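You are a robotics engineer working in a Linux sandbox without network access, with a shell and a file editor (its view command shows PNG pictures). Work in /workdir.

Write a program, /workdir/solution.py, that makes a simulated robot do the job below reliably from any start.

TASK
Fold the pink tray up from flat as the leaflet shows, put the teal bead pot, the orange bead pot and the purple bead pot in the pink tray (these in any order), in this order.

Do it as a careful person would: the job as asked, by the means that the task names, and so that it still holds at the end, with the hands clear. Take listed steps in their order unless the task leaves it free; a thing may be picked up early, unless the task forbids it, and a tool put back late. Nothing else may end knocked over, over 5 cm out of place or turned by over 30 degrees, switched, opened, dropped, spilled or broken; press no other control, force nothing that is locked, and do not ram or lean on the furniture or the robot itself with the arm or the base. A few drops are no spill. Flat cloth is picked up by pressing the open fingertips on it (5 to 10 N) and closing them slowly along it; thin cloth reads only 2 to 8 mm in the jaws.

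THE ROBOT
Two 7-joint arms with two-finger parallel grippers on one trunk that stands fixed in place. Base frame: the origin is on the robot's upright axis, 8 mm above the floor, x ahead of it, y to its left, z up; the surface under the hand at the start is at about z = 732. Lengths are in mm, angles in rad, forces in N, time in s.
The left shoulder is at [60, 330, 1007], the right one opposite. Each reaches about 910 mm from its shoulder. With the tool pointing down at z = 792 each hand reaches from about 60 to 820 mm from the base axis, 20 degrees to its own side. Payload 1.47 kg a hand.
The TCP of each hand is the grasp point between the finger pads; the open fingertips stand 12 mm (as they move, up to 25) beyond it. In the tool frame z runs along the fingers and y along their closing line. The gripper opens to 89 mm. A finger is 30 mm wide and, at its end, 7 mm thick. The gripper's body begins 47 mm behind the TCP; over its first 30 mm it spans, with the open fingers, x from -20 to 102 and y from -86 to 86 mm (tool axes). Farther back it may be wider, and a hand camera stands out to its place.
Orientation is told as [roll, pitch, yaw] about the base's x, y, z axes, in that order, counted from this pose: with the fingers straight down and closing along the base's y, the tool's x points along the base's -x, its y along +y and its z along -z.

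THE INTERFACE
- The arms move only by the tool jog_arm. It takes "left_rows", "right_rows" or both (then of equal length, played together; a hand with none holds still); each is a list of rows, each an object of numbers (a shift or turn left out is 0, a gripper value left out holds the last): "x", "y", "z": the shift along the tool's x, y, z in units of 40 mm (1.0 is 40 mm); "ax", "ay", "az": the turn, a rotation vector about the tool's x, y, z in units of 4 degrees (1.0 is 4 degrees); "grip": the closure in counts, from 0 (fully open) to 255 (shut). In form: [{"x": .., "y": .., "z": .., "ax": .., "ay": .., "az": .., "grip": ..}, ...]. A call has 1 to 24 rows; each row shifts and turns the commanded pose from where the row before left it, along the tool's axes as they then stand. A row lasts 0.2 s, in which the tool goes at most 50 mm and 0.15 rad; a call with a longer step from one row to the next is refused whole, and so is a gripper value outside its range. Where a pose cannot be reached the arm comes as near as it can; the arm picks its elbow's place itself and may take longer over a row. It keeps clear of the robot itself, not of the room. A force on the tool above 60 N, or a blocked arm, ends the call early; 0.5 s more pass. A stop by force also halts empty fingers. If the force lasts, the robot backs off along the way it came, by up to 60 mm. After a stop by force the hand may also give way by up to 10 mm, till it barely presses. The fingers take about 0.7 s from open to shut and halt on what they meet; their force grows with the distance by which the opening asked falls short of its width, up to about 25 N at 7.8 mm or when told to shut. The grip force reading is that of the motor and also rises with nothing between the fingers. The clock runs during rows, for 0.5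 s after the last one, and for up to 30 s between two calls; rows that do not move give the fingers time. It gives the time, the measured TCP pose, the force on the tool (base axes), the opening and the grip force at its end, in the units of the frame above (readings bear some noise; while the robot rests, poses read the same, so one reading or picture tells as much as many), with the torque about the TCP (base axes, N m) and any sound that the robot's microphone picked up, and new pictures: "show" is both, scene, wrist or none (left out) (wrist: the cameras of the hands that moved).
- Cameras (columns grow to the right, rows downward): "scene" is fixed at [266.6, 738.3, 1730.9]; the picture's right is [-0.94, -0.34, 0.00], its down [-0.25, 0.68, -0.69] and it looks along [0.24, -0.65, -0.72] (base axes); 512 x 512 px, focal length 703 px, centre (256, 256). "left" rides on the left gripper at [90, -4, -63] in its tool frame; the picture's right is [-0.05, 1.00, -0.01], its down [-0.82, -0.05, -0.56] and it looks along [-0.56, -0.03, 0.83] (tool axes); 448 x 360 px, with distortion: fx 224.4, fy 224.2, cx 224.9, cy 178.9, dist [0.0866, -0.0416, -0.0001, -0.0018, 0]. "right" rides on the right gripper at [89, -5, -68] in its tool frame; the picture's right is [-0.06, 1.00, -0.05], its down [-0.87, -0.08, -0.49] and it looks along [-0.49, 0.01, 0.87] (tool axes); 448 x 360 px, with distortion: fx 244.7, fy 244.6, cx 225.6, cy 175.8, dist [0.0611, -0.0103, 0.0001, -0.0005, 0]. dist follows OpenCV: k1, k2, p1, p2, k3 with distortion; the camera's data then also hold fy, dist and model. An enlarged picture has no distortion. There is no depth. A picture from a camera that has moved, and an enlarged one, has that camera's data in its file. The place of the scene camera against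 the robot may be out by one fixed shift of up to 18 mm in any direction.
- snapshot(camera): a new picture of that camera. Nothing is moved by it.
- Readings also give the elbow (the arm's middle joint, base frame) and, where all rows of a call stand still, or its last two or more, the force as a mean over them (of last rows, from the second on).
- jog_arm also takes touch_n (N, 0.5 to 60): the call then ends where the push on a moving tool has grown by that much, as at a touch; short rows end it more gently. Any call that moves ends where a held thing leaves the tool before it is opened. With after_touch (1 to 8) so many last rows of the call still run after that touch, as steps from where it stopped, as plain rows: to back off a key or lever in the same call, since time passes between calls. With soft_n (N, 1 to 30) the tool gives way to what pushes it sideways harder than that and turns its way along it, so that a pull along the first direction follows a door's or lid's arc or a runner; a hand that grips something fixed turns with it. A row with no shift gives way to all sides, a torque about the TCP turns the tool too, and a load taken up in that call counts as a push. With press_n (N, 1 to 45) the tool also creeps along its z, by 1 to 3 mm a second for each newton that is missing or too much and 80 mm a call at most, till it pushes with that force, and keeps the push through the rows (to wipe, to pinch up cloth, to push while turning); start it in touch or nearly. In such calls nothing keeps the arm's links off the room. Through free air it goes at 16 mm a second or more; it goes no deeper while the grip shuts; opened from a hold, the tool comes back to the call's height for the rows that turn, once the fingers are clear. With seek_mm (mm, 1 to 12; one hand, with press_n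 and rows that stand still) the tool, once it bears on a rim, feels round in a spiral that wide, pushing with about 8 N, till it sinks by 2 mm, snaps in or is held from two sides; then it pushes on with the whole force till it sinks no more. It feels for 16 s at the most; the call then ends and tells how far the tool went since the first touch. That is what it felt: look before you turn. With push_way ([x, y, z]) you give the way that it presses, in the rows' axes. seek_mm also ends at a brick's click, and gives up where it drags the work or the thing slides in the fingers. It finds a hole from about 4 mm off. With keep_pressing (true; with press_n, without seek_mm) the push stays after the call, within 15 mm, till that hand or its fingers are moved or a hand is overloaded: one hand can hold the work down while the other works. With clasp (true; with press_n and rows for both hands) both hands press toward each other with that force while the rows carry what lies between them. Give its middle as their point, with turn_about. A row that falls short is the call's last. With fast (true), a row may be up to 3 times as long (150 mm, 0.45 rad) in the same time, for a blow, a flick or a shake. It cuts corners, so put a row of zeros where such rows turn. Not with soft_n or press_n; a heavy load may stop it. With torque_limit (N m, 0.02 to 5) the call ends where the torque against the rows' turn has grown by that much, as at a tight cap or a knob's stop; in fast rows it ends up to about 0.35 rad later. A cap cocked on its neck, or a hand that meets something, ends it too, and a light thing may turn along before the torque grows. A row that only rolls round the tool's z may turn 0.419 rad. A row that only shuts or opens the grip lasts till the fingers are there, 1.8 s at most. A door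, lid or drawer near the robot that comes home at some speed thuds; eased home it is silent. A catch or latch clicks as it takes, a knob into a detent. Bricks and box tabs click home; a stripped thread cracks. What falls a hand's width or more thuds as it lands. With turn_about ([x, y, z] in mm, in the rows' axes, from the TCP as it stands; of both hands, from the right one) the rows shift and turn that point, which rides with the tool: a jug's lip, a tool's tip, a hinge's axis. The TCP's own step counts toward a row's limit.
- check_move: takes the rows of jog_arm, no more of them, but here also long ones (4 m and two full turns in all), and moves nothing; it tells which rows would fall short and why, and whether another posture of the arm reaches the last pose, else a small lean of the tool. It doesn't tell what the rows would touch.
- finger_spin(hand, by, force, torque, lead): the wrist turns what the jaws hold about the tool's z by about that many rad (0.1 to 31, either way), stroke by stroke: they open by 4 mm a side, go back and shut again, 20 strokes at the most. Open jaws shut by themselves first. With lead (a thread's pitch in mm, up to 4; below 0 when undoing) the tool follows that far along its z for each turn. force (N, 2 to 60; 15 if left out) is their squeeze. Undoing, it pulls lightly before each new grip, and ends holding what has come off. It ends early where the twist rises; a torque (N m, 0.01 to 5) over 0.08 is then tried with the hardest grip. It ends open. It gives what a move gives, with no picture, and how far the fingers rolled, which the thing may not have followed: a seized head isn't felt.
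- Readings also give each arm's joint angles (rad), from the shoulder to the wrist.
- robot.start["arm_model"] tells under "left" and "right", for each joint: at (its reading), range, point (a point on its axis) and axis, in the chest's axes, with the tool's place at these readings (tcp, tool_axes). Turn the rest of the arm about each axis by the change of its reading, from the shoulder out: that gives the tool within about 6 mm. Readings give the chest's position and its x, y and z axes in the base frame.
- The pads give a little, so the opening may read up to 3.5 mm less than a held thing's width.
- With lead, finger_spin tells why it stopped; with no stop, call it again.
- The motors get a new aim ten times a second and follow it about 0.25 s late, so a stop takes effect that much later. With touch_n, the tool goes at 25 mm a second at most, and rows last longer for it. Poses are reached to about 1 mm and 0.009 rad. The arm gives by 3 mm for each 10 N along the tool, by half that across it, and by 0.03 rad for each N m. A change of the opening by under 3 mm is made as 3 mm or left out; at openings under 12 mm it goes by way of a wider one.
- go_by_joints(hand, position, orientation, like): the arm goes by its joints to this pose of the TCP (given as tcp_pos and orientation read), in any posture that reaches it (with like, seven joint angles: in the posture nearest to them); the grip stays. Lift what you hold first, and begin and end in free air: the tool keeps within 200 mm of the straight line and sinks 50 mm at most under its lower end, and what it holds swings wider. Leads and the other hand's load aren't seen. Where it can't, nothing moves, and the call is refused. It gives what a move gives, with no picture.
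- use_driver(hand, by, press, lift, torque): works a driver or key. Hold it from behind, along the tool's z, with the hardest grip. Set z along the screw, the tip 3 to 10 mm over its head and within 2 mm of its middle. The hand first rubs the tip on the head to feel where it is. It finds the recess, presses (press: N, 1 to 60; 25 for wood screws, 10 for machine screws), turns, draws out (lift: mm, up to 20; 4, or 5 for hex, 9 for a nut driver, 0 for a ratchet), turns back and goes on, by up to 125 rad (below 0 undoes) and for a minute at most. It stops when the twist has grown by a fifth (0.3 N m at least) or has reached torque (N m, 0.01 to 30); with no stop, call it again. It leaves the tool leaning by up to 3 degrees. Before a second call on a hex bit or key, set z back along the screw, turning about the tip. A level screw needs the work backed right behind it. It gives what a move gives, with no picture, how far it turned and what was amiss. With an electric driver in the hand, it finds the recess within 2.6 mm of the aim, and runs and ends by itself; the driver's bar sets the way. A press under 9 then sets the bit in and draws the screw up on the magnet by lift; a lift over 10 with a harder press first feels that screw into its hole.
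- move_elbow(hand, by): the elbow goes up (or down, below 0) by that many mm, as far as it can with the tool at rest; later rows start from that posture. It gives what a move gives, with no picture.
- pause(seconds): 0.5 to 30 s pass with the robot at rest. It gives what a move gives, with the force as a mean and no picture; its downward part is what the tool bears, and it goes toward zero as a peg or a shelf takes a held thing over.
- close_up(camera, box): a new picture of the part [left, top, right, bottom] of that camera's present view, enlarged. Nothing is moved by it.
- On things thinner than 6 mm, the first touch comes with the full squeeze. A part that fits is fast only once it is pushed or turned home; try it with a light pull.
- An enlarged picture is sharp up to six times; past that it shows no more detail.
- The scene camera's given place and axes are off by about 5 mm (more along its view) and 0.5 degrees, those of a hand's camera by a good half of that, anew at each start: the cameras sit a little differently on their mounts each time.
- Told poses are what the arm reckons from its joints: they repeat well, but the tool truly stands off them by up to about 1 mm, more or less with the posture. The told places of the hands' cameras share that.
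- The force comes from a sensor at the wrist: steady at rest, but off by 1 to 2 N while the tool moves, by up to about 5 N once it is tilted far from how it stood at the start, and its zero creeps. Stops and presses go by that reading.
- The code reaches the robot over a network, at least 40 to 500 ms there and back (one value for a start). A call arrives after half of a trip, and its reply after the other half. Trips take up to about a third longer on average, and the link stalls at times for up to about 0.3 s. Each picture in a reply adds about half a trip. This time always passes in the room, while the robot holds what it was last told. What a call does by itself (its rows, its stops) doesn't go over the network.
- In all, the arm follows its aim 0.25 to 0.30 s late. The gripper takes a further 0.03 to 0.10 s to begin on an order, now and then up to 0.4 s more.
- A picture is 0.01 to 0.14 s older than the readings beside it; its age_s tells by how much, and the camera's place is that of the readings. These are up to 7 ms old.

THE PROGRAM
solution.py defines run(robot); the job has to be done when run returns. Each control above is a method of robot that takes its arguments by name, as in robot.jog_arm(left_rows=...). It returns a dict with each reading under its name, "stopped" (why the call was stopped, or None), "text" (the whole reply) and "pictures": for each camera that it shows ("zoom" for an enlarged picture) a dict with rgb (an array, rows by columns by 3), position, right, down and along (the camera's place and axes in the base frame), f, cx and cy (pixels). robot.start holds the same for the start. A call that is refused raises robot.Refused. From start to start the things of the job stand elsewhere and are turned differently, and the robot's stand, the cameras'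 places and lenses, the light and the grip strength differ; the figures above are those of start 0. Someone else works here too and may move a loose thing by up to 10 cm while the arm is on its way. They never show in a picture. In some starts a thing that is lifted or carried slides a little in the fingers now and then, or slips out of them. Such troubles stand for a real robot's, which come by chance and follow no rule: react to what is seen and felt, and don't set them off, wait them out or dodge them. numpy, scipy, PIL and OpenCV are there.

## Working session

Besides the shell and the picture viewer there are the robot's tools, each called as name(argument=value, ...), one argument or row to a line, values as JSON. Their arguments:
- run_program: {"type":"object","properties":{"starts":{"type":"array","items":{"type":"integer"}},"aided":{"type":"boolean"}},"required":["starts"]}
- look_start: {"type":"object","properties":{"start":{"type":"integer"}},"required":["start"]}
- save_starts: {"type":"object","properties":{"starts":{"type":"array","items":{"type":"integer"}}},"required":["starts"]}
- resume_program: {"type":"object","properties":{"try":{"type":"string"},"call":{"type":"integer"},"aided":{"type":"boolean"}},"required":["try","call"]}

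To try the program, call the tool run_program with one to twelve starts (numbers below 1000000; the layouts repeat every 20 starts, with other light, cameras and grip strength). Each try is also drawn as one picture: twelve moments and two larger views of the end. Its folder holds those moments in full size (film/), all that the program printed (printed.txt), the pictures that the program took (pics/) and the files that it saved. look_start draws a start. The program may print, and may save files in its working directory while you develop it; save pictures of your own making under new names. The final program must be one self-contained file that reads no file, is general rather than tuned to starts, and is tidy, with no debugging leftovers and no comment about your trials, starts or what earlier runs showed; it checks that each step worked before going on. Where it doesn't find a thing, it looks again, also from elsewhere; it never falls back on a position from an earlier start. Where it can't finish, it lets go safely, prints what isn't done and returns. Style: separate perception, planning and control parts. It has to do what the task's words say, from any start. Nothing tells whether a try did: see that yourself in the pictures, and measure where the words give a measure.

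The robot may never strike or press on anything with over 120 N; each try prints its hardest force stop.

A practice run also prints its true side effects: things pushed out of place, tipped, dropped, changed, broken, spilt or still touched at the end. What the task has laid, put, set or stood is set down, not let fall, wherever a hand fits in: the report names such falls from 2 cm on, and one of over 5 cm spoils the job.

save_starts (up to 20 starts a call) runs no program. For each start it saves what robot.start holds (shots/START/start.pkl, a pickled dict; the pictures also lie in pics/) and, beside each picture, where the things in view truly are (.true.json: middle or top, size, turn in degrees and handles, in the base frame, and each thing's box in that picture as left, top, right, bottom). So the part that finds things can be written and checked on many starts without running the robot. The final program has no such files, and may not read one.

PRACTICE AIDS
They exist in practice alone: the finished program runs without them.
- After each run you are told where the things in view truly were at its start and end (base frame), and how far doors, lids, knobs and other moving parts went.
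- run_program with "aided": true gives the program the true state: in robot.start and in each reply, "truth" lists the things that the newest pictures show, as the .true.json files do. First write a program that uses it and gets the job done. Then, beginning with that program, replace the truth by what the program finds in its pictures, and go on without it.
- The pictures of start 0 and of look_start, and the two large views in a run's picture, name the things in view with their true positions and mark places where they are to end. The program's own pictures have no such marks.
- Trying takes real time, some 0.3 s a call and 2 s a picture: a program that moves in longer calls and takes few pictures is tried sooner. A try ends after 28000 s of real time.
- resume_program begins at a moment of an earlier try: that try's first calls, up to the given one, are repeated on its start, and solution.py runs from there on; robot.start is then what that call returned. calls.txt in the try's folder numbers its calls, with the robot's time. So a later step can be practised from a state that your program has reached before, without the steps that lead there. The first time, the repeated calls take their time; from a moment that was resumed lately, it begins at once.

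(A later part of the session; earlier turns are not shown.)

```bash
cd /workdir && cat src/g_job.py
```

```text
class Job:
    """The steps of the job, each of which checks that it worked."""
    TABLE_GUESS = 735.0              # only starts the search; the table's height is then felt
    HOLD_ANGLE = 86.0

    def __init__(self, robot):
        self.arms = Arms(robot)
        self.tray = self.table = self.board = self.views = None
        self.holds = {}              # the grip of each hand that holds a long wall
        self.lids = {}               # where the pots that are still to be packed were last seen
        self.packed = {}             # where the others stand, in the tray's frame
        self.carrying = False

    # ---- looking ----

    def travel(self, goals):
        self.arms.travel(goals, self.tray.frame.z + 150)

    def observe(self, hands, creases=()):
        """Updates the tray from what these hands see; if need be they look again from higher up."""
        for height in (None, 200, 280):
            if height:
                self.travel({hand: lookout(self.tray.frame, hand, height) for hand in hands})
            self.views = [self.arms.view(hand) for hand in hands]
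            tray = track_tray(self.tray, self.views, creases)
            if tray:
                self.tray = tray
                return
        raise Failure('the tray is not to be seen')

    def look(self, hands, creases=()):
        self.travel({hand: lookout(self.tray.frame, hand) for hand in hands})
        self.observe(hands, creases)

    def approach(self, poses_for):
        """Brings the hands to their poses at the tray, following it if it is moved meanwhile."""
        for _ in range(4):
            frame = self.tray.frame
            goals = poses_for(frame)
            self.travel(goals)
            self.observe(list(goals))
            if frame.gap(self.tray.frame) < 8:
                self.travel(poses_for(self.tray.frame))
                return self.tray.frame
        raise Failure('the tray does not stay in one place')

    def expect(self, angles):
        self.tray = self.tray.changed(angles)

    def feel_level(self, hand, pose, depth, force=3.0):
        """Lowers the hand from the pose onto what is under it, and tells how far down that was."""
        self.arms.move({hand: [pose]}, step=15)
        if not self.arms.lower(hand, depth, force):
            raise Failure(f'the {NAME[hand]} hand felt nothing under it')
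        return pose.p[2] - self.arms.pose(hand).p[2]

    def find_work(self):
        """Finds the blank and feels the table's height through it."""
        self.arms.go_home()
        for shift in ((0, 0, 0), (100, 60, -40), (-80, -60, 0)):
            self.arms.move({hand: [HOME[hand]._replace(p=HOME[hand].p + shift)] for hand in HANDS})
            self.tray = find_blank([self.arms.view(hand) for hand in HANDS], self.TABLE_GUESS)
            if self.tray:
                break
        else:
            raise Failure('the flat tray is not to be seen')
        frame = self.approach(lambda frame: {LEFT: base_pose(frame, 130)})
        drop = self.feel_level(LEFT, base_pose(frame, 25), 56)
        self.tray = self.tray.changed(frame=frame._replace(z=frame.z + 25 - drop - CARD))
        self.survey()

    def survey(self):
        """Calibrates the cameras on the blank, and maps the table round it."""
        for _ in range(3):
            views = []
            for swing in (90, 35, -20):
                self.travel(survey_poses(self.tray.frame, swing))
                views += [self.arms.view(hand) for hand in HANDS]
            first, last = (track_tray(self.tray, pair) for pair in (views[:2], views[-2:]))
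            self.tray = last or self.tray
            if first and last and first.frame.gap(last.frame) < 12:
                break
        else:
            raise Failure('the flat tray could not be measured')
        self.tray = fit_tray(self.tray, views, mounts=list(self.arms.mounts.values()))
        self.table = TableMap(self.tray, views)
        self.board = find_board(self.table, views, self.tray.frame.z)

    # ---- making room ----

    def slide_blank(self, plan):
        """Slides the blank by two opposite notches; plan gives their diagonal and the way from a frame."""
        def hover(frame):
            diagonal = plan(frame)[0]
            return {hand: notch_pose(frame, hand, diagonal, 70, 5) for hand in HANDS}

        start = self.approach(hover)
        diagonal, frames = plan(start)
        level = {hand: 6 - self.feel_level(hand, notch_pose(start, hand, diagonal, 6, 5), 14) - 1 for hand in HANDS}
        way = [start] + [Frame(*values) for leg in zip([start] + frames, frames) for values in np.linspace(*leg, 9)[1:]]
        self.arms.move({hand: [notch_pose(frame, hand, diagonal, level[hand]) for frame in way] for hand in HANDS}, step=8)
        self.arms.move({hand: [notch_pose(way[-1], hand, diagonal, level[hand] + lift, 5) for lift in (0, 8, 60)]
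                        for hand in HANDS})
        self.tray = self.tray.changed(frame=way[-1])
        self.look(HANDS)

    def sight_board(self):
        views = self.views_round(self.board.middle, wide=True)
        self.board = find_board(self.table, views, self.tray.frame.z) or self.board

    def free_blank(self):
        """Draws the blank out from under the board, and pushes the board back if it came along."""
        def plan(frame):
            clear = pull_from_under(self.board, frame) or frame
            return plan_slide(self.table, frame, clear)[0], [clear]

        home = board_end(self.board, self.tray.frame)
        self.slide_blank(plan)
        for _ in range(3):
            self.travel({LEFT: watch_pose(self.tray.frame)})
            self.sight_board()
            end = board_end(self.board, self.tray.frame)
            if home.from_base(end.origin)[0] > -8:
                return
            self.travel({LEFT: base_pose(self.tray.frame, 60), RIGHT: board_pusher(end, 12, 70)})
            self.feel_level(LEFT, base_pose(self.tray.frame, 8), 16, 5)
            self.arms.move({RIGHT: [board_pusher(end, 12, 5)]}, step=15)
            self.arms.move({RIGHT: [board_pusher(home, 0, 5), board_pusher(home, 6, 5)]}, step=5)
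            self.arms.ease_off(LEFT)
        raise Failure('the board could not be pushed back to its place')

    def place_blank(self):
        """Brings the blank to where there is room to fold it."""
        goal = choose_workplace(self.table, self.tray.frame)
        for _ in range(6):
            if pull_from_under(self.board, self.tray.frame):
                self.free_blank()
            elif self.tray.frame.gap(goal) > 14:
                self.slide_blank(lambda frame: plan_slide(self.table, frame, goal))
            else:
                return
        raise Failure('the flat tray could not be slid to a free place')

    # ---- long walls ----

    def turn_page(self):
        """Creases the far wall a little, which leaves the near wall in the air."""
        start = self.tray.frame
        peel = Peel(self.approach(lambda frame: {LEFT: Peel(frame).pin(50), RIGHT: Peel(frame).first(50, -8)}))
        if start.gap(peel.frame) > 14:
            return
        self.feel_level(LEFT, peel.pin(9), 16)
        self.arms.press(LEFT, 4)
        level = 6 - self.feel_level(RIGHT, peel.first(6, -8), 14)
        peel = Peel(peel.frame._replace(z=peel.frame.z + level))
        self.arms.move({RIGHT: peel.butt()}, step=2)
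        self.arms.move({RIGHT: peel.walk()}, step=2)
        self.arms.press(LEFT, 15)
        self.arms.move({RIGHT: peel.turn()}, step=12)
        self.tray = self.tray.changed({'page': 30, ('wall', FAR): 0}, self.tray.frame.shifted(Peel.SHOVE, 0))
        self.travel({RIGHT: lookout(self.tray.frame, RIGHT, 200)})
        self.observe([RIGHT], ['page'])

    def grip_wall(self, hand, grip, path):
        """Follows the path onto the hand's wall and shuts on it; tells whether card is in the jaws."""
        self.travel({hand: path[0]})
        self.arms.move({hand: path[1:]}, step=12)
        if 0.8 < self.arms.grip(hand, 0) < 5:
            self.holds[hand] = grip
            return True
        self.arms.grip(hand, path[0].width)
        self.arms.move({hand: path[::-1]})
        return False

    def let_go(self, hand):
        if self.holds.pop(hand, None):
            self.arms.grip(hand, 34)
            self.arms.move({hand: [backed(self.arms.aim[hand], 60)]}, step=20)
            self.expect({('wall', hand): 72})
            self.travel({hand: lookout(self.tray.frame, hand)})

    def still_holds(self, hand):
        if self.arms.width(hand) < 0.8:
            self.let_go(hand)
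        return hand in self.holds

    def crease_wall(self, hand, start, top):
        grip = self.holds[hand]
        self.arms.move({hand: grip.swing(start, top)})
        self.arms.move({hand: grip.swing(top, self.HOLD_ANGLE)})
        self.expect({('wall', hand): self.HOLD_ANGLE})

    def take_wall(self, hand, tilt):
        """Takes the tray by this hand's wall; then the other hand lets go. Gives the wall's angle."""
        def grip(frame):
            return WallGrip(frame, hand, tilt, 90 * hand)

        def path(frame):
            return grip(frame).approach(self.tray['wall', hand], steepness, 30)

        steepness = 60 if hand == LEFT else 80
        for _ in range(3):
            self.look([hand], LONG_CREASES)
            frame = self.tray.frame if self.holds else self.approach(lambda frame: {hand: path(frame)[0]})
            if self.grip_wall(hand, grip(frame), path(frame)):
                self.expect({('wall', hand): max(self.tray['wall', hand], steepness)})
                self.let_go(-hand)
                return self.tray['wall', hand]
        raise Failure(f'the {NAME[hand]} hand could not grip a long wall')

    def start_long_creases(self):
        """Bends both long walls up a little, and tells whether the right hand then holds the near one."""
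        self.place_blank()
        self.turn_page()
        page, grip = self.tray['page'], WallGrip(self.tray.frame, RIGHT, 0, 90)
        gripped = page > 18 and self.grip_wall(RIGHT, grip, grip.approach(page, 50, 44, page))
        self.arms.ease_off(LEFT)
        self.travel({LEFT: lookout(self.tray.frame, LEFT)})
        self.expect({'page': 0, ('wall', FAR): page})
        if gripped:
            self.arms.move({RIGHT: [grip.at(90 - 40 * share, page=page * share) for share in (0.66, 0.33, 0)]}, step=10)
            self.tray = self.tray.changed(frame=draw_back(self.table, self.tray.frame))
            grip.frame = self.tray.frame
            self.arms.move({RIGHT: [grip.at(90)]}, step=8)
            self.crease_wall(RIGHT, 90, 105)
        return self.still_holds(RIGHT)

    def fold_long_walls(self):
        if not any(self.start_long_creases() for _ in range(5)):
            raise Failure('the edge of the flat tray could not be lifted')
        slack = [LEFT, RIGHT]
        for top in (136, 141, 144):
            for hand in slack:
                self.crease_wall(hand, self.take_wall(hand, 22), top)
            self.let_go(slack[-1])
            self.look(HANDS, LONG_CREASES)
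            slack = [hand for hand in (LEFT, RIGHT) if self.tray['wall', hand] < 62]
            if not slack:
                return
        raise Failure('a long wall does not stay up')

    # ---- ears and ends ----

    def hold(self, hand):
        if not self.still_holds(hand):
            angle = self.take_wall(hand, 6)
            self.arms.move({hand: self.holds[hand].swing(angle, self.HOLD_ANGLE)})
            self.expect({('wall', hand): self.HOLD_ANGLE})

    def fold_ears(self, end):
        ears = [('ear', wall, end) for wall in WALLS]
        for _ in range(4):
            self.hold(-end)
            self.look([end], [('wall', end), *ears])
            open_ears = [ear for ear in ears if self.tray[ear] < 40]
            if not open_ears:
                return
            for ear in open_ears:
                path = ear_path(self.tray, *ear[1:], 158)
                self.arms.move({end: [raised(path[0], 50)]})
                self.arms.move({end: path + path[:-9:-1] + [raised(path[-8], 50)]}, step=15)
                self.expect({ear: 83})
        raise Failure(f'an ear at the {NAME[end]} end does not stay folded')

    def raise_end(self, end):
        for _ in range(4):
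            self.hold(-end)
            self.look([end], [('outer', end)])
            if self.tray['outer', end] > 28:
                return
            fold, grip = EndFold(self.tray.frame, end), self.holds[-end]
            self.travel({end: fold.reach_under()[0]})
            self.arms.move({-end: [grip.tipped(self.HOLD_ANGLE, pitch) for pitch in (3, 6, 9, 12.5)]})
            self.arms.move({end: fold.reach_under()[1:]}, step=12)
            self.arms.move({-end: [grip.tipped(self.HOLD_ANGLE, pitch) for pitch in (10, 8, 6, 4, 2, 0)]})
            self.arms.move({end: fold.stand_up(90)}, step=12)
            self.expect({('outer', end): 42})
        raise Failure(f'the {NAME[end]} end could not be raised')

    def square_walls(self):
        """The left hand draws the far wall upright by its ear, and then holds the tray down by both left ears."""
        for _ in range(3):
            self.hold(RIGHT)
            self.arms.move({RIGHT: [self.holds[RIGHT].at(90)]})
            self.look([LEFT], LONG_CREASES)
            frame, angle = self.tray.frame, self.tray['wall', FAR]
            self.travel({LEFT: ear_clamp(frame, angle, 45)})
            level = 8 - self.feel_level(LEFT, ear_clamp(frame, angle, 8), 16, 2)
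            self.arms.move({LEFT: [ear_clamp(frame, angle, level - 1.5) for angle in np.linspace(angle, 95, 6)]}, step=2)
            self.arms.press(LEFT, 16)
            self.let_go(RIGHT)
            self.expect(dict.fromkeys(LONG_CREASES, 86))
            self.observe([RIGHT], LONG_CREASES)
            if min(self.tray[crease] for crease in LONG_CREASES) > 82:
                return
            self.arms.ease_off(LEFT)
        raise Failure('the long walls could not be held square')

    def roll_end(self, end):
        """Rolls the end over its ears and squeezes its tabs into their slots."""
        fold, rolled = EndFold(self.tray.frame, end), self.tray['roll', end] > 25
        path = fold.gather() if rolled else fold.push_upright(self.tray['outer', end])
        self.travel({end: path[0]})
        self.arms.move({end: path[1:]}, step=9)
        self.arms.move({end: fold.roll()[2:] if rolled else fold.bend_rim() + fold.roll()}, step=4)
        self.arms.move({end: [fold.astride(5.7, 12, 0)]}, step=2)
        for _ in range(3):
            self.arms.grip(end, 18)
            self.arms.move({end: [fold.astride(7, 5, 18)]}, step=3)
            self.arms.move({end: [fold.astride(inset, 5, 0) for inset in (6, 4.5, 3, 3)]})
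            if self.arms.grip(end, 0) < 7.5:
                break
        self.arms.move({end: [fold.astride(3, 0, 0)]}, step=2)      # so the opening pads drag the tabs down
        self.arms.grip(end, 45)
        self.expect({('outer', end): 90, ('roll', end): 90, **{('ear', wall, end): 90 for wall in WALLS}})

    def close_end(self, end):
        for attempt in range(4):
            self.look([end], [('outer', end), ('roll', end)] if attempt else [('outer', end)])
            if attempt and self.tray['outer', end] > 80:
                return
            self.roll_end(end)
        raise Failure(f'the {NAME[end]} end does not stay locked')

    def close_ends(self):
        self.square_walls()
        self.close_end(RIGHT)
        fold = EndFold(self.tray.frame, RIGHT)
        self.travel({RIGHT: fold.astride(RIM / 2, 70, 30)})
        self.arms.move({RIGHT: [fold.astride(RIM / 2, 15, 30)]}, step=15)
        if self.arms.grip(RIGHT, 0) < 4:
            raise Failure('the right hand could not grip the locked end')
        self.arms.ease_off(LEFT)
        self.close_end(LEFT)
        self.arms.move({RIGHT: [fold.astride(RIM / 2, 11, 0)]}, step=2)
        self.arms.grip(RIGHT, 45)
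        self.check_ends()

    def check_ends(self):
        self.look(HANDS, [('outer', end) for end in HANDS])
        if min(self.tray['outer', end] for end in HANDS) < 80:
            raise Failure('an end sprang open again')

    # ---- pots ----

    def views_round(self, spot, wide):
        views = []
        for pose in pot_lookouts(vec(*spot[:2], self.tray.frame.z + BOARD + POT_HEIGHT), wide):
            self.travel({RIGHT: pose})
            views.append(self.arms.view(RIGHT))
        return views

    def sight_pots(self, colours, near, reach, views=None):
        """Notes the lids of those pots that are within reach of near."""
        table_z, views = self.tray.frame.z, views or self.views_round(near, wide=reach > 150)
        for colour in colours:
            lid = find_lid(colour, views, near, reach, (table_z + 30, table_z + 54))
            if lid is None:
                self.lids.pop(colour, None)
            else:
                self.lids[colour] = lid

    def search_pots(self):
        """Looks over the table till it is known where each pot is."""
        for near in pot_search_places(self.board, self.tray.frame):
            missing = [colour for colour in COLOURS if colour not in {**self.lids, **self.packed}]
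            if missing:
                self.sight_pots(missing, near, 260)

    def standing_pots(self):
        return [*self.lids.values(), *map(self.tray.frame.to_base, self.packed.values())]

    def pick_pot(self, colour):
        """Takes the pot from above, and tells whether it is in the jaws."""
        self.sight_pots([colour], self.lids[colour], 130)
        for _ in range(3):
            if colour not in self.lids:
                return False
            lid = self.lids.pop(colour)
            heading = pot_heading(lid, self.standing_pots(), self.tray.frame)
            self.arms.move({RIGHT: [pot_pose(lid, heading, height, 68) for height in (45, 20)]})
            seen = find_lid(colour, [self.arms.view(RIGHT)], lid, 130, (lid[2], lid[2]))
            if seen is not None and np.linalg.norm(seen - lid) < 5:
                break
            self.sight_pots([colour], lid, 130)
        else:
            return False
        blocked = self.arms.lower(RIGHT, 44, 6)
        return not blocked and self.arms.grip(RIGHT, 0) > POT_RADIUS

    def set_pot_down(self, colour):
        """Carries the pot to a free place in the tray and stands it there, unless it slips out on the way."""
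        for _ in range(4):
            frame, start = self.tray.frame, self.arms.aim[RIGHT]._replace(width=None)
            lid = free_place(frame, self.standing_pots())
            above = pot_pose(lid, 90 + frame.yaw, 40)
            self.arms.move({RIGHT: [raised(start, above.p[2] - start.p[2]), above]}, step=25)
            seen = track_tray(self.tray, [self.arms.view(hand) for hand in HANDS])
            if not seen or frame.gap(seen.frame) < 12:
                break
            self.tray = seen
        if self.arms.width(RIGHT) > POT_RADIUS:
            self.arms.lower(RIGHT, 70)
        if self.arms.width(RIGHT) > POT_RADIUS:
            self.arms.grip(RIGHT, self.arms.width(RIGHT) + 16)
            self.packed[colour] = frame.from_base(lid)

    def check_pots(self):
        """Looks into the tray; a pot that is not seen standing in it counts as unpacked again."""
        self.check_ends()
        self.sight_pots(COLOURS, self.tray.frame.origin, 150, self.views)
        inside = [colour for colour, lid in self.lids.items() if in_tray(self.tray.frame, lid)]
        self.packed = {colour: self.tray.frame.from_base(self.lids.pop(colour)) for colour in inside}

    def pack_pots(self):
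        for _ in range(9):
            self.travel({LEFT: watch_pose(self.tray.frame)})
            self.search_pots()
            if not self.lids:
                break
            colour = max(self.lids, key=lambda colour: self.lids[colour][1])
            if self.pick_pot(colour):
                self.carrying = True
                self.set_pot_down(colour)
                self.carrying = False
            self.arms.move({RIGHT: [raised(self.arms.aim[RIGHT], 70)]}, step=20)
            if len(self.packed) == len(COLOURS):
                self.check_pots()
            if len(self.packed) == len(COLOURS):
                return
        missing = [f'the {colour} pot' for colour in COLOURS if colour not in self.packed]
        raise Failure('not standing in the tray: ' + ', '.join(missing))

    # ---- the whole job ----

    def steps(self):
        return [('find the flat tray', self.find_work),
                ('fold up the long walls', self.fold_long_walls),
                ('fold in the left ears', lambda: self.fold_ears(LEFT)),
                ('fold in the right ears', lambda: self.fold_ears(RIGHT)),
                ('raise the right end', lambda: self.raise_end(RIGHT)),
                ('raise the left end', lambda: self.raise_end(LEFT)),
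                ('roll the ends over and lock them', self.close_ends),
                ('put the pots in', self.pack_pots)]

    def withdraw(self):
        """Lets go of whatever is held, low over the table, and lifts both hands away."""
        self.arms.aim = {hand: self.arms.pose(hand) for hand in HANDS}
        if self.carrying:
            self.arms.lower(RIGHT, 80)
        for hand in HANDS:
            self.arms.grip(hand, min(self.arms.width(hand) + 25, OPEN))
        self.arms.move({hand: [backed(self.arms.aim[hand], 50)] for hand in HANDS}, tolerance=60)


def run(robot):
    job = Job(robot)
    steps = job.steps()
    try:
        while steps:
            steps[0][1]()
            steps.pop(0)
        print('The tray is folded and the three pots are in it.')
    except (Failure, robot.Refused) as problem:
        print(f'Stopped: {problem}. Not done: ' + '; '.join(name for name, _ in steps) + '.')
        with suppress(Failure, robot.Refused):
            job.withdraw()
```

```bash
cd /workdir && cat src/c_see.py; cat dev/tail.py; cat dev/mk.sh; cat dev/x3.py; cat dev/state.py; cat dev/lastn.sh dev/last.sh; cat dev/pic.py dev/hist.py; ls runs | tail -30
```

```text
class TableMap:
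    """How far each spot of the table is from the things on it, and from its near edge."""
    CORNER, SIZE, CELL = vec(100, -400), vec(900, 1000), 3.0

    def __init__(self, blank, views):
        grid = table_grid(*zip(self.CORNER, self.CORNER + self.SIZE), blank.frame.z, self.CELL)
        seen, bare = np.zeros((2, *grid.shape[:2]))
        for view in views:
            pixels = view.project(grid)
            seen += view.sample(~ndimage.binary_dilation(view.dark, iterations=4), pixels)
            bare += view.sample(self._bare_table(blank, view), pixels)
        free = ndimage.median_filter(bare > np.maximum(0.4 * seen, 0.5), 7)
        edge = np.where(free.any(axis=0), free.argmax(axis=0), 0)
        middle = int((blank.frame.y - self.CORNER[1]) / self.CELL)
        columns = np.arange(middle - 50, middle + 50)
        slope, offset, *_ = theilslopes(edge[columns], columns)
        inset = (np.arange(len(free))[:, None] - offset - slope * np.arange(len(edge))) * self.CELL
        taken = ~free & (inset > 12)
        self.inset = inset
        self.distance = (ndimage.distance_transform_edt(~taken) - ndimage.distance_transform_edt(taken)) * self.CELL

    @staticmethod
    def _bare_table(blank, view):
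        """The blank, and the even grey areas that border on it."""
        slope = ndimage.gaussian_gradient_magnitude(np.log(view.rgb.sum(axis=2)), 1.0)
        areas, _ = ndimage.label((slope < 0.012) & ~view.dark & (np.hypot(view.redness, view.blueness) < 0.14))
        card = blank.silhouette(view) > 0
        border = areas[ndimage.binary_dilation(card, iterations=10) & ~card & (areas > 0)]
        table = np.isin(areas, np.flatnonzero(np.bincount(border, minlength=1) > 0.15 * len(border)))
        card = ndimage.binary_dilation(card, iterations=2) & ~view.wood & ~view.dark
        return cv2.morphologyEx((table | card).astype(np.uint8), cv2.MORPH_CLOSE, np.ones((9, 9)))

    def _read(self, field, points):
        cells = (np.asarray(points)[..., :2] - self.CORNER) / self.CELL
        return ndimage.map_coordinates(field, np.moveaxis(cells, -1, 0), order=1, mode='nearest')

    def to_things(self, points):
        return self._read(self.distance, points)

    def to_edge(self, points):
        return self._read(self.inset, points)


Board = namedtuple('Board', 'middle axis half_length half_width')


def largest_area(mask):
    areas, count = ndimage.label(mask)
    return areas == 1 + np.bincount(areas.ravel())[1:].argmax() if count else mask


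def find_board(table, views, table_z):
    """The wooden board that the pots stand on; None if it isn't in the views."""
    grid = table_grid((150, 900), (-520, 300), table_z + BOARD, 2.0)
    votes = 0
    for view in views:
        votes = votes + view.sample(1.0 * view.wood - 1.0 * (view.neutral | view.pink), view.project(grid))
    wood = ndimage.binary_opening((votes > 0.5) & (table.to_edge(grid) > 8), iterations=2)
    points = grid[largest_area(ndimage.binary_closing(wood, iterations=12))][:, :2]
    if len(points) < 1500:
        return None
    middle, sides, angle = cv2.minAreaRect(points.astype(np.float32))
    angle += 90 * (sides[1] > sides[0])
    return Board(vec(*middle, table_z), vec(cos(angle % 180), sin(angle % 180), 0), max(sides) / 2, min(sides) / 2)


def label_tint(view, colour):
    """How strongly each pixel has the colour of that pot's label, and where it clearly has."""
    red, blue = view.redness, view.blueness
    if colour == 'teal':
        return -red, (red < -0.25) & (blue > 0.5 * red) & (blue < -0.4 * red) & ~view.dark
    if colour == 'purple':
        return blue, (blue > 0.2) & (red > 0.3 * blue) & (red < 1.6 * blue) & ~view.dark
    warmth = red - blue
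    wood = view.wood & (view.rgb[..., 0] > view.table_level)
    return warmth, (warmth > (np.median(warmth[wood]) + 0.35 if wood.sum() > 5000 else 0.75)) & (blue < -0.35) & ~view.dark


def find_lid(colour, views, near, reach, heights):
    """The middle of that pot's lid, within reach of near and between the heights; None if it isn't there."""
    tints, masks = zip(*(label_tint(view, colour) for view in views))
    distance = np.hypot(*np.mgrid[-24:25:2, -24:25:2])
    label, rim = distance < 16, (distance > 20) & (distance < 24)
    best = (0, None)
    for height in np.arange(heights[0], heights[1] + 1, 3.0):
        grid = table_grid(near[0] + vec(-reach, reach), near[1] + vec(-reach, reach), height, 2.0)
        cover, seen = 0, 0
        for view, mask in zip(views, masks):
            pixels = view.project(grid)
            cover, seen = cover + view.sample(mask, pixels), seen + view.sample(~view.dark, pixels)
        score = cv2.filter2D(cover / np.maximum(seen, 1), -1, label / label.sum() - rim / rim.sum())
        if score.max() > best[0]:
            best = (score.max(), grid[np.unravel_index(score.argmax(), score.shape)])
    if best[0] < 0.4:
        return None
    spokes = np.array([(cos(angle), sin(angle), 0) for angle in range(0, 360, 8)])

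    def blur(circle):
        """Less, the more the tint drops across the circle."""
        middle = vec(*circle[:2], np.clip(circle[2], *heights))
        rings = middle + (circle[3] + vec(-1.2, 1.2))[:, None, None] * spokes
        return sum(np.tanh(np.diff(view.sample(tint, view.project(rings)), axis=0) * 3).sum()
                   for view, tint in zip(views, tints))

    starts = [np.r_[best[1], radius] + np.vstack([np.zeros(4), np.eye(4)]) for radius in (16, 18)]
    fits = [minimize(blur, start[0], method='Nelder-Mead', options={'initial_simplex': start, 'xatol': 0.05, 'fatol': 0.01})
            for start in starts]
    circle = min(fits, key=lambda fit: fit.fun).x
    return vec(*circle[:2], np.clip(circle[2], *heights))


import pickle,traceback,functools
np.set_printoptions(precision=1,suppress=True,linewidth=200)
class Spy:
    def __init__(s,robot): s.r=robot; s.start=robot.start; s.Refused=robot.Refused; s.n=0; s.T={}; s.pots=[]; s.log=[]
    def __getattr__(s,k):
        def call(**kw):
            r=getattr(s.r,k)(**kw); s.n+=1
            if k=='snapshot':
                for t in r.get('truth') or []: t['n']=s.n; s.T[t['name']]=t
                s.pots=[t['centre'][:2]+[t['foot_top_z'][1]] for t in r.get('truth') or [] if t['name']=='bead pot']
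            if r.get('stopped') and 'as much as was asked' not in r['stopped']: print('  STOP',s.n,r['stopped'][:90])
            for l in r['text'].split('\n'):
                if re.search('sound|heard|click|thud',l): print('  SOUND',s.n,l[:90])
            return r
        return call
    def state(s,tray):
        t=s.T.get('pink tray')
        if not t: return ''
        F=Frame(*t['centre'][:2],tray.frame.z,t['yaw']%180-90); flip=-1 if abs(wrap(t['yaw']+90))>90 else 1
        out=[]
        for k,v in s.T.items():
            if 'now' in v and v['n']>=s.n-1 and abs(v['now'])>1.5:
                e='RL'[(1 if 'left' in k else -1)*flip>0] if 'left' in k or 'right' in k else ''
                w='nf'[(1 if 'back' in k else -1)*flip>0] if 'back' in k or 'front' in k else ''
                out.append(('e' if 'ear' in k else 'o' if 'outer' in k else 'i' if 'inner' in k else 't' if 'top' in k else 'w')+w+e+'%.0f'%v['now'])
        return f"err{(np.array(tray.frame)-F)[[0,1,3]]} "+' '.join(sorted(out))
def short(tray):
    nm=lambda k:'p' if k=='page' else k[0][0]+('nf'[k[1]>0] if k[0] in('wall','ear') else '')+('RL'[k[-1]>0] if k[0]!='wall' else '')
    return lambda cr:' '.join(nm(k)+'%.0f'%tray[k] for k in cr)
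_track=track_tray
def track_tray(tray,views,creases=()):
    r=_track(tray,views,creases); SPY.log.append(('track',SPY.n,tuple(tray.frame),tray.angles,[(v.picture,v.mount.copy()) for v in views],list(creases),dict(SPY.T)))
    print('  ',SPY.n,'see', 'NONE' if r is None else f"{np.array(r.frame)[[0,1,3]]} {r.agreement(views):.2f} {short(r)(creases)} | {SPY.state(r)}")
    return r
_lid=find_lid
def find_lid(colour,views,*a):
    r=_lid(colour,views,*a); SPY.log.append(('lid',SPY.n,colour,a,[(v.picture,v.mount.copy()) for v in views],SPY.pots))
    e=min((r-p for p in SPY.pots),key=np.linalg.norm) if r is not None and SPY.pots else ''
    print('  ',SPY.n,'lid',colour,r,e); return r
_board=find_board
def find_board(*a):
    r=_board(*a); t=SPY.T.get('pot board'); print('  ',SPY.n,'board',r and (r.middle[:2],r.axis[:2],round(r.half_length),round(r.half_width)),t and t['centre']); return r
def traced(cls,name,res=False):
    f=getattr(cls,name)
    def g(self,*a,**k):
        if not res: print(SPY.n,name,*[x for x in a if isinstance(x,(int,str))])
        r=f(self,*a,**k)
        if res and (name!='grip' or a[1]==0): print('  ',SPY.n,name,a[0],np.round(r,1))
        return r
    setattr(cls,name,g)
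for n in "survey slide_blank turn_page crease_wall take_wall fold_ears raise_end square_walls free_blank roll_end pack_pots pick_pot set_pot_down".split():
    if hasattr(Job,n): traced(Job,n)
traced(Job,'feel_level',True); traced(Arms,'grip',True)
_run=globals().get('run')
def run(robot):
    global SPY
    SPY=Spy(robot)
    try:
        if 'main' in globals(): main(SPY)
        elif _run: _run(SPY)
        else:
            job=Job(SPY)
            for name,step in job.steps(): step()
            print('DONE')
    except Exception as e:
        print('FAILED',SPY.n,repr(e),[f.name for f in traceback.extract_tb(e.__traceback__)][1:])
        for c in ('scene','left','right'): robot.snapshot(camera=c)
        r=robot.pause(seconds=.5); print(*[np.array(r[h+k]) for h in ('left','right') for k in ('_tcp_pos','_joint angles')])
    pickle.dump(SPY.log,open('views.pkl','wb'))
    print(' '*2500)

def resumed(robot):
    job=Job(robot); job.tray=Tray(Frame(*STATE['frame']),STATE['angles'])
    for h in HANDS: job.arms.mounts[h][:]=STATE['mounts'][h]
    job.board=Board(vec(*STATE['board']),vec(0,1,0),125,40)
    return job
def peek(job,tag='',cam='scene',h=None):
    SPY.snapshot(camera=cam); a=job.arms
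    print('  ',SPY.n,tag,SPY.state(job.tray),*([] if h is None else ['F',np.array(a.reading[NAME[h]+'_ft_force']),'e',a.pose(h).p-a.aim[h].p,'w',a.width(h)]))
#!/bin/bash
cd /workdir; cat src/*.py dev/tail.py "$@" > solution.py; python3 -c "import solution"
def main(robot):
    job=resumed(robot); a=job.arms; end=LEFT
    st=SPY.state; SPY.state=lambda t:' '.join(x for x in st(t).split(' ') if 'R' not in x)
    fold = EndFold(job.tray.frame, end); path = fold.push_upright(job.tray['outer', end])
    job.travel({end: path[0]})
    for p in path[1:]: a.move({end:[p]},step=9); peek(job,'u','left',end)
    for p in fold.bend_rim(): a.move({end:[p]},step=4); peek(job,'b','left',end)
    for p in fold.roll(): a.move({end:[p]},step=4); peek(job,'r','left',end)
    a.move({end: [fold.astride(5.7, 12, 0)]}, step=2); peek(job,'sq1','left',end)
    a.grip(end, 18); peek(job,'op','left',end)
    a.move({end: [fold.astride(7, 4.5, 18)]}, step=3)
    a.move({end: [fold.astride(inset, 4.5, 0) for inset in (6, 5, 4, 4)]}); a.grip(end,0); peek(job,'sq2','left',end)
    a.grip(end,18); peek(job,'op','left',end)
import sys,pickle,numpy as np
exec(''.join(open('/workdir/src/'+f).read() for f in ('a_base.py','b_see.py')))
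log=pickle.load(open(f'/workdir/runs/{sys.argv[1]}/views.pkl','rb')); n=int(sys.argv[2]); M={}
T=[l for l in log if l[0]=='track']; l=[l for l in T if l[1]<=n][-1]
two=[x for x in T if len(x[4])==2][-1]
M={h:two[4][i][1].tolist() for i,h in enumerate(HANDS)}
if two[4][0][0]['f']!=[x for x in T if len(x[4])==2][0][4][0][0]['f']: M={-h:m for h,m in M.items()}
tr=track_tray(Tray(Frame(*l[2]),l[3]),[View(p,m) for p,m in l[4]],l[5])
open('/workdir/dev/st.py','w').write('STATE='+repr(dict(frame=[float(x) for x in tr.frame],angles={k:float(v) for k,v in tr.angles.items()},mounts=M,board=T[-1][6].get('pot board',{'centre':[0,0,0]})['centre']))+'\n')
#!/bin/bash
cd /workdir; date
for d in $(ls -d runs/* | tail -$1); do echo "== $d"; grep -v '^####' $d/printed.txt | grep -v '^ *$' | sed 's/rot \[[^]]*\]//' | grep -E "${3:-.}" | cut -c1-${2:-200}; done
#!/bin/bash
cd /workdir; date; d=$(ls -d runs/* | tail -1); echo $d; grep -v '^####' $d/printed.txt | grep -v '^ *$' | sed 's/rot \[[^]]*\]//' | cut -c1-${1:-200}
import sys,pickle,numpy as np,cv2
ims=[]
for a in sys.argv[1:]:
    run,ns=a.split(':'); log=pickle.load(open(f'/workdir/runs/{run}/views.pkl','rb'))
    for n in ns.split(','):
        n,*i=n.split('.'); l=[l for l in log if l[1]==int(n)][0]
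        for k,(p,m) in enumerate(l[4]):
            if i and k!=int(i[0]): continue
            im=np.ascontiguousarray(np.array(p['rgb'],np.uint8)[...,::-1]); cv2.putText(im,f'{run[-3:]}:{n}.{k}',(4,14),0,.5,(0,255,255)); ims.append(im)
c=min(3,len(ims))
while len(ims)%c: ims.append(ims[0]*0)
cv2.imwrite('/workdir/dev/m.png',np.vstack([np.hstack(ims[i:i+c]) for i in range(0,len(ims),c)]))
import sys,pickle
log=pickle.load(open(f'/workdir/runs/{sys.argv[1]}/views.pkl','rb')); last=None
for l in log:
    if l[0]=='track':
        b=l[6].get(sys.argv[2])
        if b and (b['centre'],b['yaw'])!=last: last=(b['centre'],b['yaw']); print(l[1],b['n'],last)
042_start103
042_start104
042_start105
042_start106
042_start107
042_start108
042_start109
043_start103
044_start103
045_start103
046_start103
047_start103
048_start100
048_start101
048_start102
048_start104
048_start105
048_start106
049_start102
050_start102
051_start106
051_start107
051_start110
051_start111
051_start115
051_start116
052_start107
052_start110
052_start112
052_start116
```

View /workdir/start0/pics/000_scene.png

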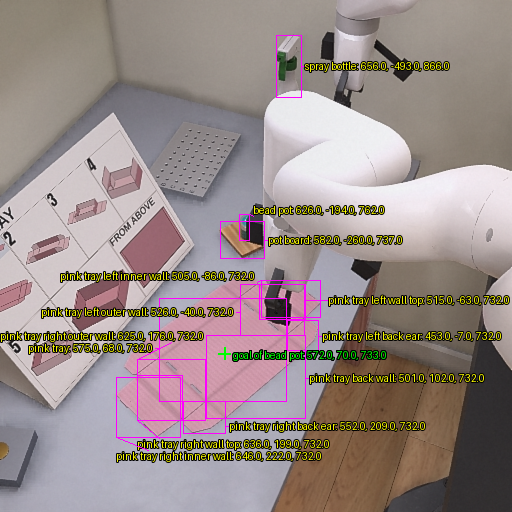

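```bash
cd /workdir && for r in 052_start107 052_start116 051_start116 051_start106; do echo == $r; grep -v '^ *$' runs/$r/printed.txt | sed -n '/square_walls\|roll_end/,$p' | cut -c1-230 | head -32; done
```

```text
== 052_start107
212 square_walls
   215 see [487.6 119.9  -0.5] 0.98 wn90 wf67 | err[-0.4 -0.1 -0.5] efL75 efR75 enL85 enR85 oR38 wf68 wn89
   220 feel_level 1 9.3
   228 see [485.7 115.6   0.2] 0.92 wn94 wf92 | err[-1.3 -4.4  0.2] efL75 enL82 enR88 oR35 wf92 wn92
   230 see [485.6 119.5   0.2] 0.90 oR37 | err[-1.4 -0.5  0.2] efL75 enL82 enR88 oR35 wf92 wn92
230 roll_end -1
   241 grip -1 6.3
  STOP 244 stopped in row 4 (left hand): the held thing left the tool; the commanded pose is now the 
  STOP 246 stopped (left hand): the held thing left the tool; the commanded pose is now the measured 
   248 see [494.4  46.9  -7.2] 0.94 oR99 rR-2 | err[  8.4 -23.1  -8.2] efL75 efR76 enL75 enR76 iR63 oL13 tR39 wf71 wn70
   253 grip -1 0.0
Stopped: the right hand could not grip the locked end. Not done: roll the ends over and lock them; put the pots in.
== 052_start116
272 square_walls
   275 see [510.8 112.4  -1.5] 0.89 wn92 wf69 | err[ 0.8  2.4 -0.5] efL74 efR75 enL86 enR86 oR39 tL6 wf68 wn90
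   280 feel_level 1 8.3
   288 see [509.6 106.2  -1.3] 0.90 wn93 wf92 | err[ 0.6 -3.8 -0.3] efL73 efR88 enL84 oR37 tL6 wf92 wn92
   290 see [510.  109.2  -1.3] 0.90 oR39 | err[ 1.  -0.8 -0.3] efL73 enL84 enR88 oR37 tL6 wf92 wn92
290 roll_end -1
   301 grip -1 6.3
   307 see [510.9  78.   -1.1] 0.90 oR111 rR90 | err[ -0.1 -31.   -0.1] efL74 enL84 enR89 iR63 oR52 tL6 tR44 wf92 wn92
   312 grip -1 0.0
Stopped: the right hand could not grip the locked end. Not done: roll the ends over and lock them; put the pots in.
== 051_start116
258 roll_end -1
   260 see [507.8 108.3  -0.5] 0.95 oR35 | err[ 1.8 -0.7 -0.5] efL73 efR82 enL76 enR77 oL15 wf88 wn84
   271 grip -1 6.3
272 roll_end 1
   276 see [505.9 109.8  -0.5] 1.00 oL16 | err[-0.1  0.8 -0.5] efL76 efR90 enL68 enR90 iR106 oR90 tR74 wf88 wn85
   287 grip 1 6.3
   295 see [506.6 110.1  -0.4] 1.00 oR91 oL89 | err[ 0.6  1.1 -0.4] efL90 efR90 enL90 enR90 iL99 iR102 oL89 oR90 tL80 tR77 wn85
295 pack_pots
   306 lid teal [ 630.4 -301.3  773.7] [ 1.4 -0.3  0.7]
   306 lid orange [ 676.1 -225.7  773.2] [ 2.1 -0.7  0.2]
   306 lid purple [ 702.  -167.6  770.5] [  1.    0.4 -15.5]
306 pick_pot purple
   314 lid purple [ 700.9 -151.   793.2] [-0.1 17.   7.2]
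   316 lid purple [ 693.1 -145.   793.2] [-7.9 23.   7.2]
   324 lid purple [ 696.8 -155.7  788.1] [-4.2 12.3  2.1]
   326 lid purple [ 702.4 -150.2  788.1] [ 1.4 17.8  2.1]
   334 lid purple [ 701.4 -148.1  794.5] [ 0.4 19.9  8.5]
   336 lid purple [ 700.6 -141.4  794.5] [-0.4 26.6  8.5]
   344 lid purple [ 699.8 -161.1  784.4] [-1.2  6.9 -1.6]
345 pick_pot purple
   353 lid purple [ 699.5 -163.8  781.3] [-1.5  4.2 -4.7]
   355 lid purple [ 702.5 -156.6  781.3] [ 1.5 11.4 -4.7]
   363 lid purple [ 699.4 -166.7  777.9] [-1.6  1.3 -8.1]
   365 lid purple [ 702.9 -158.   777.9] [ 1.9 10.  -8.1]
   373 lid purple [ 700.5 -160.   784. ] [-0.5  8.  -2. ]
   375 lid purple [ 703.2 -152.   784. ] [ 2.2 16.  -2. ]
   383 lid purple [ 698.4 -167.3  780.1] [-2.6  0.7 -5.9]
384 pick_pot purple
   392 lid purple [ 702.4 -156.4  781.3] [ 1.4 11.6 -4.7]
   394 lid purple [ 702.8 -154.3  781.3] [ 1.8 13.7 -4.7]
   396 grip -1 32.7
396 set_pot_down purple
== 051_start106
232 roll_end -1
   234 see [512.5 135.5  -2.1] 0.93 oR35 | err[ 1.5 -1.5 -0.1] efL76 efR78 enL75 enR82 oL16 tR6 wf85 wn88
   245 grip -1 6.4
246 roll_end 1
   250 see [517.7 135.7  -2.1] 0.99 oL24 | err[ 2.7 -0.3 -0.1] efL77 efR90 enL86 enR90 iR106 oR90 tR74 wf86 wn91
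   261 grip 1 6.4
   269 see [516.8 134.9  -2.4] 1.00 oR89 oL95 | err[ 1.8 -0.1 -0.4] efL90 efR90 enL90 enR90 iL102 iR100 oL90 oR89 tL77 tR78 wf84
269 pack_pots
   280 lid teal [ 469.2 -140.5  786.4] [ 0.2 -1.5 -0.6]
   280 lid orange [ 464.7 -206.2  785.9] [-0.3 -2.2 -1.1]
   280 lid purple [ 450.9 -297.2  786.5] [-0.1 -2.2 -0.5]
280 pick_pot teal
   288 lid teal [ 469.6 -139.9  786.7] [ 0.6 -0.9 -0.3]
   290 lid teal [ 469.6 -139.5  786.7] [ 0.6 -0.5 -0.3]
   292 grip -1 39.2
292 set_pot_down teal
   295 see [515.2 135.3  -2.8] 0.81  | err[ 0.2  0.3 -0.8] efL90 efR90 enL90 iL102 iR100 oL90 oR89 tL77 tR78 wf84 wn89
299 pick_pot orange
   307 lid orange [ 464.8 -205.3  786.9] [-0.2 -1.3 -0.1]
   309 lid orange [ 465.1 -205.2  786.9] [ 0.1 -1.2 -0.1]
   311 grip -1 39.7
311 set_pot_down orange
   314 see [516.9 136.8  -1.9] 0.81  | err[1.9 1.8 0.1] efL90 enL90 enR90 iL101 iR100 oL90 oR89 tL78 tR79 wf84 wn89
318 pick_pot purple
   326 lid purple [ 451.6 -296.8  786.6] [ 0.6 -1.8 -0.4]
   328 lid purple [ 451.8 -296.5  786.6] [ 0.8 -1.5 -0.4]
   330 grip -1 39.2
330 set_pot_down purple
   333 see [517.2 135.5  -1. ] 0.86  | err[2.2 0.5 1. ] efL90 efR90 enR90 iL101 iR100 oL90 oR89 tL78 tR79 wf84 wn89
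Stopped: the right hand fell short of its goal. Not done: put the pots in.
```

```bash
cd /workdir && ls dev; git log --oneline 2>/dev/null | head; ls runs/051_start116 runs/052_start116; sed -n 1,60p runs/050_start102/printed.txt | cut -c1-200
```

```text
e1.py
e10.py
e11.py
e12.py
e13.py
e14.py
e15.py
e16.py
e17.py
e18.py
e19.py
e2.py
e20.py
e21.py
e22.py
e23.py
e24.py
e25.py
e26.py
e27.py
e28.py
e3.py
e4.py
e5.py
e6.py
e7.py
e8.py
e9.py
ed.py
hist.py
kin.py
last.sh
lastn.sh
lib0.py
lib1.py
lib2.py
lib3.py
m.png
mk.sh
mont.py
pic.py
s1.py
scenes0.png
scenes1.png
st.py
state.py
t1.py
t2.py
t3.py
t4.py
t5.py
t6.py
t7.py
tail.py
top.py
truth.py
x1.py
x2.py
x3.py
runs/051_start116:
calls.txt
film
film.png
pics
printed.txt
solution.py
views.pkl

runs/052_start116:
calls.txt
film
film.png
pics
printed.txt
solution.py
views.pkl
   5 u err[-0.1  0.8  0. ] efL77 enL80 oL11 wf90 wn90 F [0.6 0.6 0.2] e [ 0.8 -0.2  0.2] w 0.0
   7 u err[-1.1  3.8  0. ] efL77 enL80 oL12 wf89 wn90 F [0.5 5.8 1.3] e [1.4 2.7 1.3] w 0.0
   9 u err[-0.1  0.8  0. ] efL78 enL81 iL3 oL25 tL3 wf87 wn88 F [1.1 1.4 0.3] e [ 0.1 -0.8  0.1] w 0.0
   11 u err[-0.1  0.8  0. ] efL82 enL83 iL3 oL35 tL3 wf87 wn88 F [1.3 1.2 0.3] e [-0.1 -0.5 -0.3] w 0.0
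   13 u err[-0.1  0.8  0. ] efL84 enL85 iL3 oL46 tL3 wf87 wn88 F [0.6 1.  0.4] e [ 0.6 -0.2  0.1] w 0.0
   15 u err[-0.1  0.8  0. ] efL86 enL86 iL3 oL56 tL4 wf87 wn88 F [0.5 1.  0.4] e [ 0.  -0.2  0.7] w 0.0
   17 u err[-0.1  0.8  0. ] efL87 enL87 iL4 oL66 tL5 wf87 wn88 F [0.5 0.5 0.5] e [ 0.7 -0.3  0.4] w 0.0
   19 u err[-0.1  0.8  0. ] efL88 enL88 iL5 oL77 tL6 wf87 wn88 F [0.3 0.6 0.7] e [ 1.3 -0.5  0.3] w 0.0
   21 u err[-0.1  0.8  0. ] efL90 enL90 iL5 oL90 tL7 wf86 wn88 F [0.3 1.2 1.4] e [ 0.7 -0.   0.6] w 0.0
   23 b err[-0.1  0.8  0. ] efL90 enL90 iL10 oL91 tL14 wf86 wn88 F [0.2 2.5 0.6] e [0.7 0.7 0.6] w 0.0
   25 b err[-0.1  0.8  0. ] efL90 enL90 iL12 oL91 tL24 wf86 wn88 F [0.2 3.1 1.2] e [0.5 0.3 0.6] w 0.0
   27 b err[-0.1  0.8  0. ] efL90 enL90 iL11 oL91 tL33 wf86 wn88 F [0.6 2.7 1.1] e [0.7 0.  0.5] w 0.0
   29 b err[-0.1  1.8  0. ] efL90 enL90 iL11 oL91 tL41 wf86 wn88 F [0.4 4.2 2.5] e [0.6 0.  1.4] w 0.0
   31 b err[-0.1 -0.2  0. ] efL90 enL90 iL8 oL90 tL51 wf86 wn88 F [-0.1  0.1  3.1] e [ 0.9 -1.3  2.1] w 19.9
   33 b err[-0.1  0.8  0. ] efL90 enL90 iL8 oL90 tL50 wf86 wn88 F [0.  0.  3.3] e [ 0.9 -1.1  2.1] w 19.9
   35 b err[-0.1  0.8  0. ] efL90 enL90 iL9 oL90 tL60 wf86 wn88 F [0.4 0.8 3.5] e [ 1.  -1.   2.6] w 19.9
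   37 b err[-0.1  0.8  0. ] efL90 enL90 iL8 oL90 tL75 wf86 wn88 F [0.5 0.9 3.8] e [ 0.9 -0.8  2. ] w 19.9
   39 b err[-0.1  0.8  0. ] efL90 enL90 iL7 oL90 tL95 wf86 wn88 F [-0.5  0.9  4. ] e [ 1.  -1.3  2.1] w 19.9
   41 b err[-0.1  0.8  0. ] efL90 enL90 iL7 oL90 tL96 wf86 wn88 F [-0.3  0.6  3.9] e [ 1.  -1.3  1.9] w 19.9
   43 b err[-0.1  0.8  0. ] efL90 enL90 iL5 oL90 tL81 wf86 wn88 F [0.5 1.1 1.8] e [ 0.5 -0.5  0.1] w 19.7
   45 r err[-0.1  0.8  0. ] efL90 enL90 iL4 oL90 tL74 wf86 wn88 F [0.5 0.5 0.5] e [ 0.3 -0.3  1. ] w 42.7
   47 r err[-0.1  0.8  0. ] efL89 enL89 iL6 oL89 tL85 wf86 wn87 F [0.3 0.  0.9] e [-0.1 -0.4  0.6] w 42.7
   49 r err[-0.1  0.8  0. ] efL90 enL90 iL7 oL90 tL95 wf86 wn87 F [-0.2  0.2  1.3] e [ 0.8 -0.9  0.7] w 42.7
   51 r err[-0.1  0.8  0. ] efL89 enL90 iL17 oL89 tL101 wf86 wn87 F [0.2 0.3 2.2] e [ 0.4 -0.3  0.2] w 36.0
   53 r err[-0.1  0.8  0. ] efL90 enL90 iL22 oL91 tL104 wf86 wn87 F [0.7 0.  2.2] e [ 0.8 -0.5  0.8] w 32.9
   55 r err[-0.1 -0.2  0. ] efL90 enL90 iL32 oL91 tL104 wf86 wn87 F [ 0.7 -0.5  2.6] e [ 0.7 -0.4  0.9] w 29.3
   57 r err[-0.1  0.8  0. ] efL90 enL90 iL44 oL90 tL104 wf86 wn87 F [0.6 0.  3.1] e [ 1.4 -0.9  0.7] w 23.3
   59 r err[-0.1  0.8  0. ] efL90 enL90 iL54 oL90 tL104 wf86 wn87 F [ 0.1 -0.3  3.3] e [ 1.  -0.9  1.2] w 18.5
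   61 r err[-0.1 -0.2  0. ] efL89 enL90 iL69 oL89 tL95 wf86 wn87 F [-0.4 -1.3  5.3] e [ 1.3 -1.3  2.5] w 15.1
   63 sq1 err[-1.1  1.8  0. ] efL90 enL90 iL106 oL90 tL74 wf86 wn87 F [0.  2.8 7. ] e [1.8 1.4 3.1] w 6.5
   65 op err[-0.1  0.8  0. ] efL90 enL90 iL96 oL89 tL83 wf86 wn87 F [0.  0.1 0.4] e [1.1 2.5 3. ] w 18.5
   68 grip 1 6.5
   69 sq2 err[-0.1  1.8  0. ] efL90 enL90 iL96 oL90 tL85 wf86 wn87 F [0.9 2.8 0.5] e [ 0.7  0.3 -0.4] w 6.5
   71 op err[-0.1  0.8  0. ] efL90 enL90 iL94 oL89 tL85 wf86 wn87 F [0.5 0.3 0.5] e [ 1.  -0.9 -0.3] w 18.5
                                                                                                                                                                                                        
```

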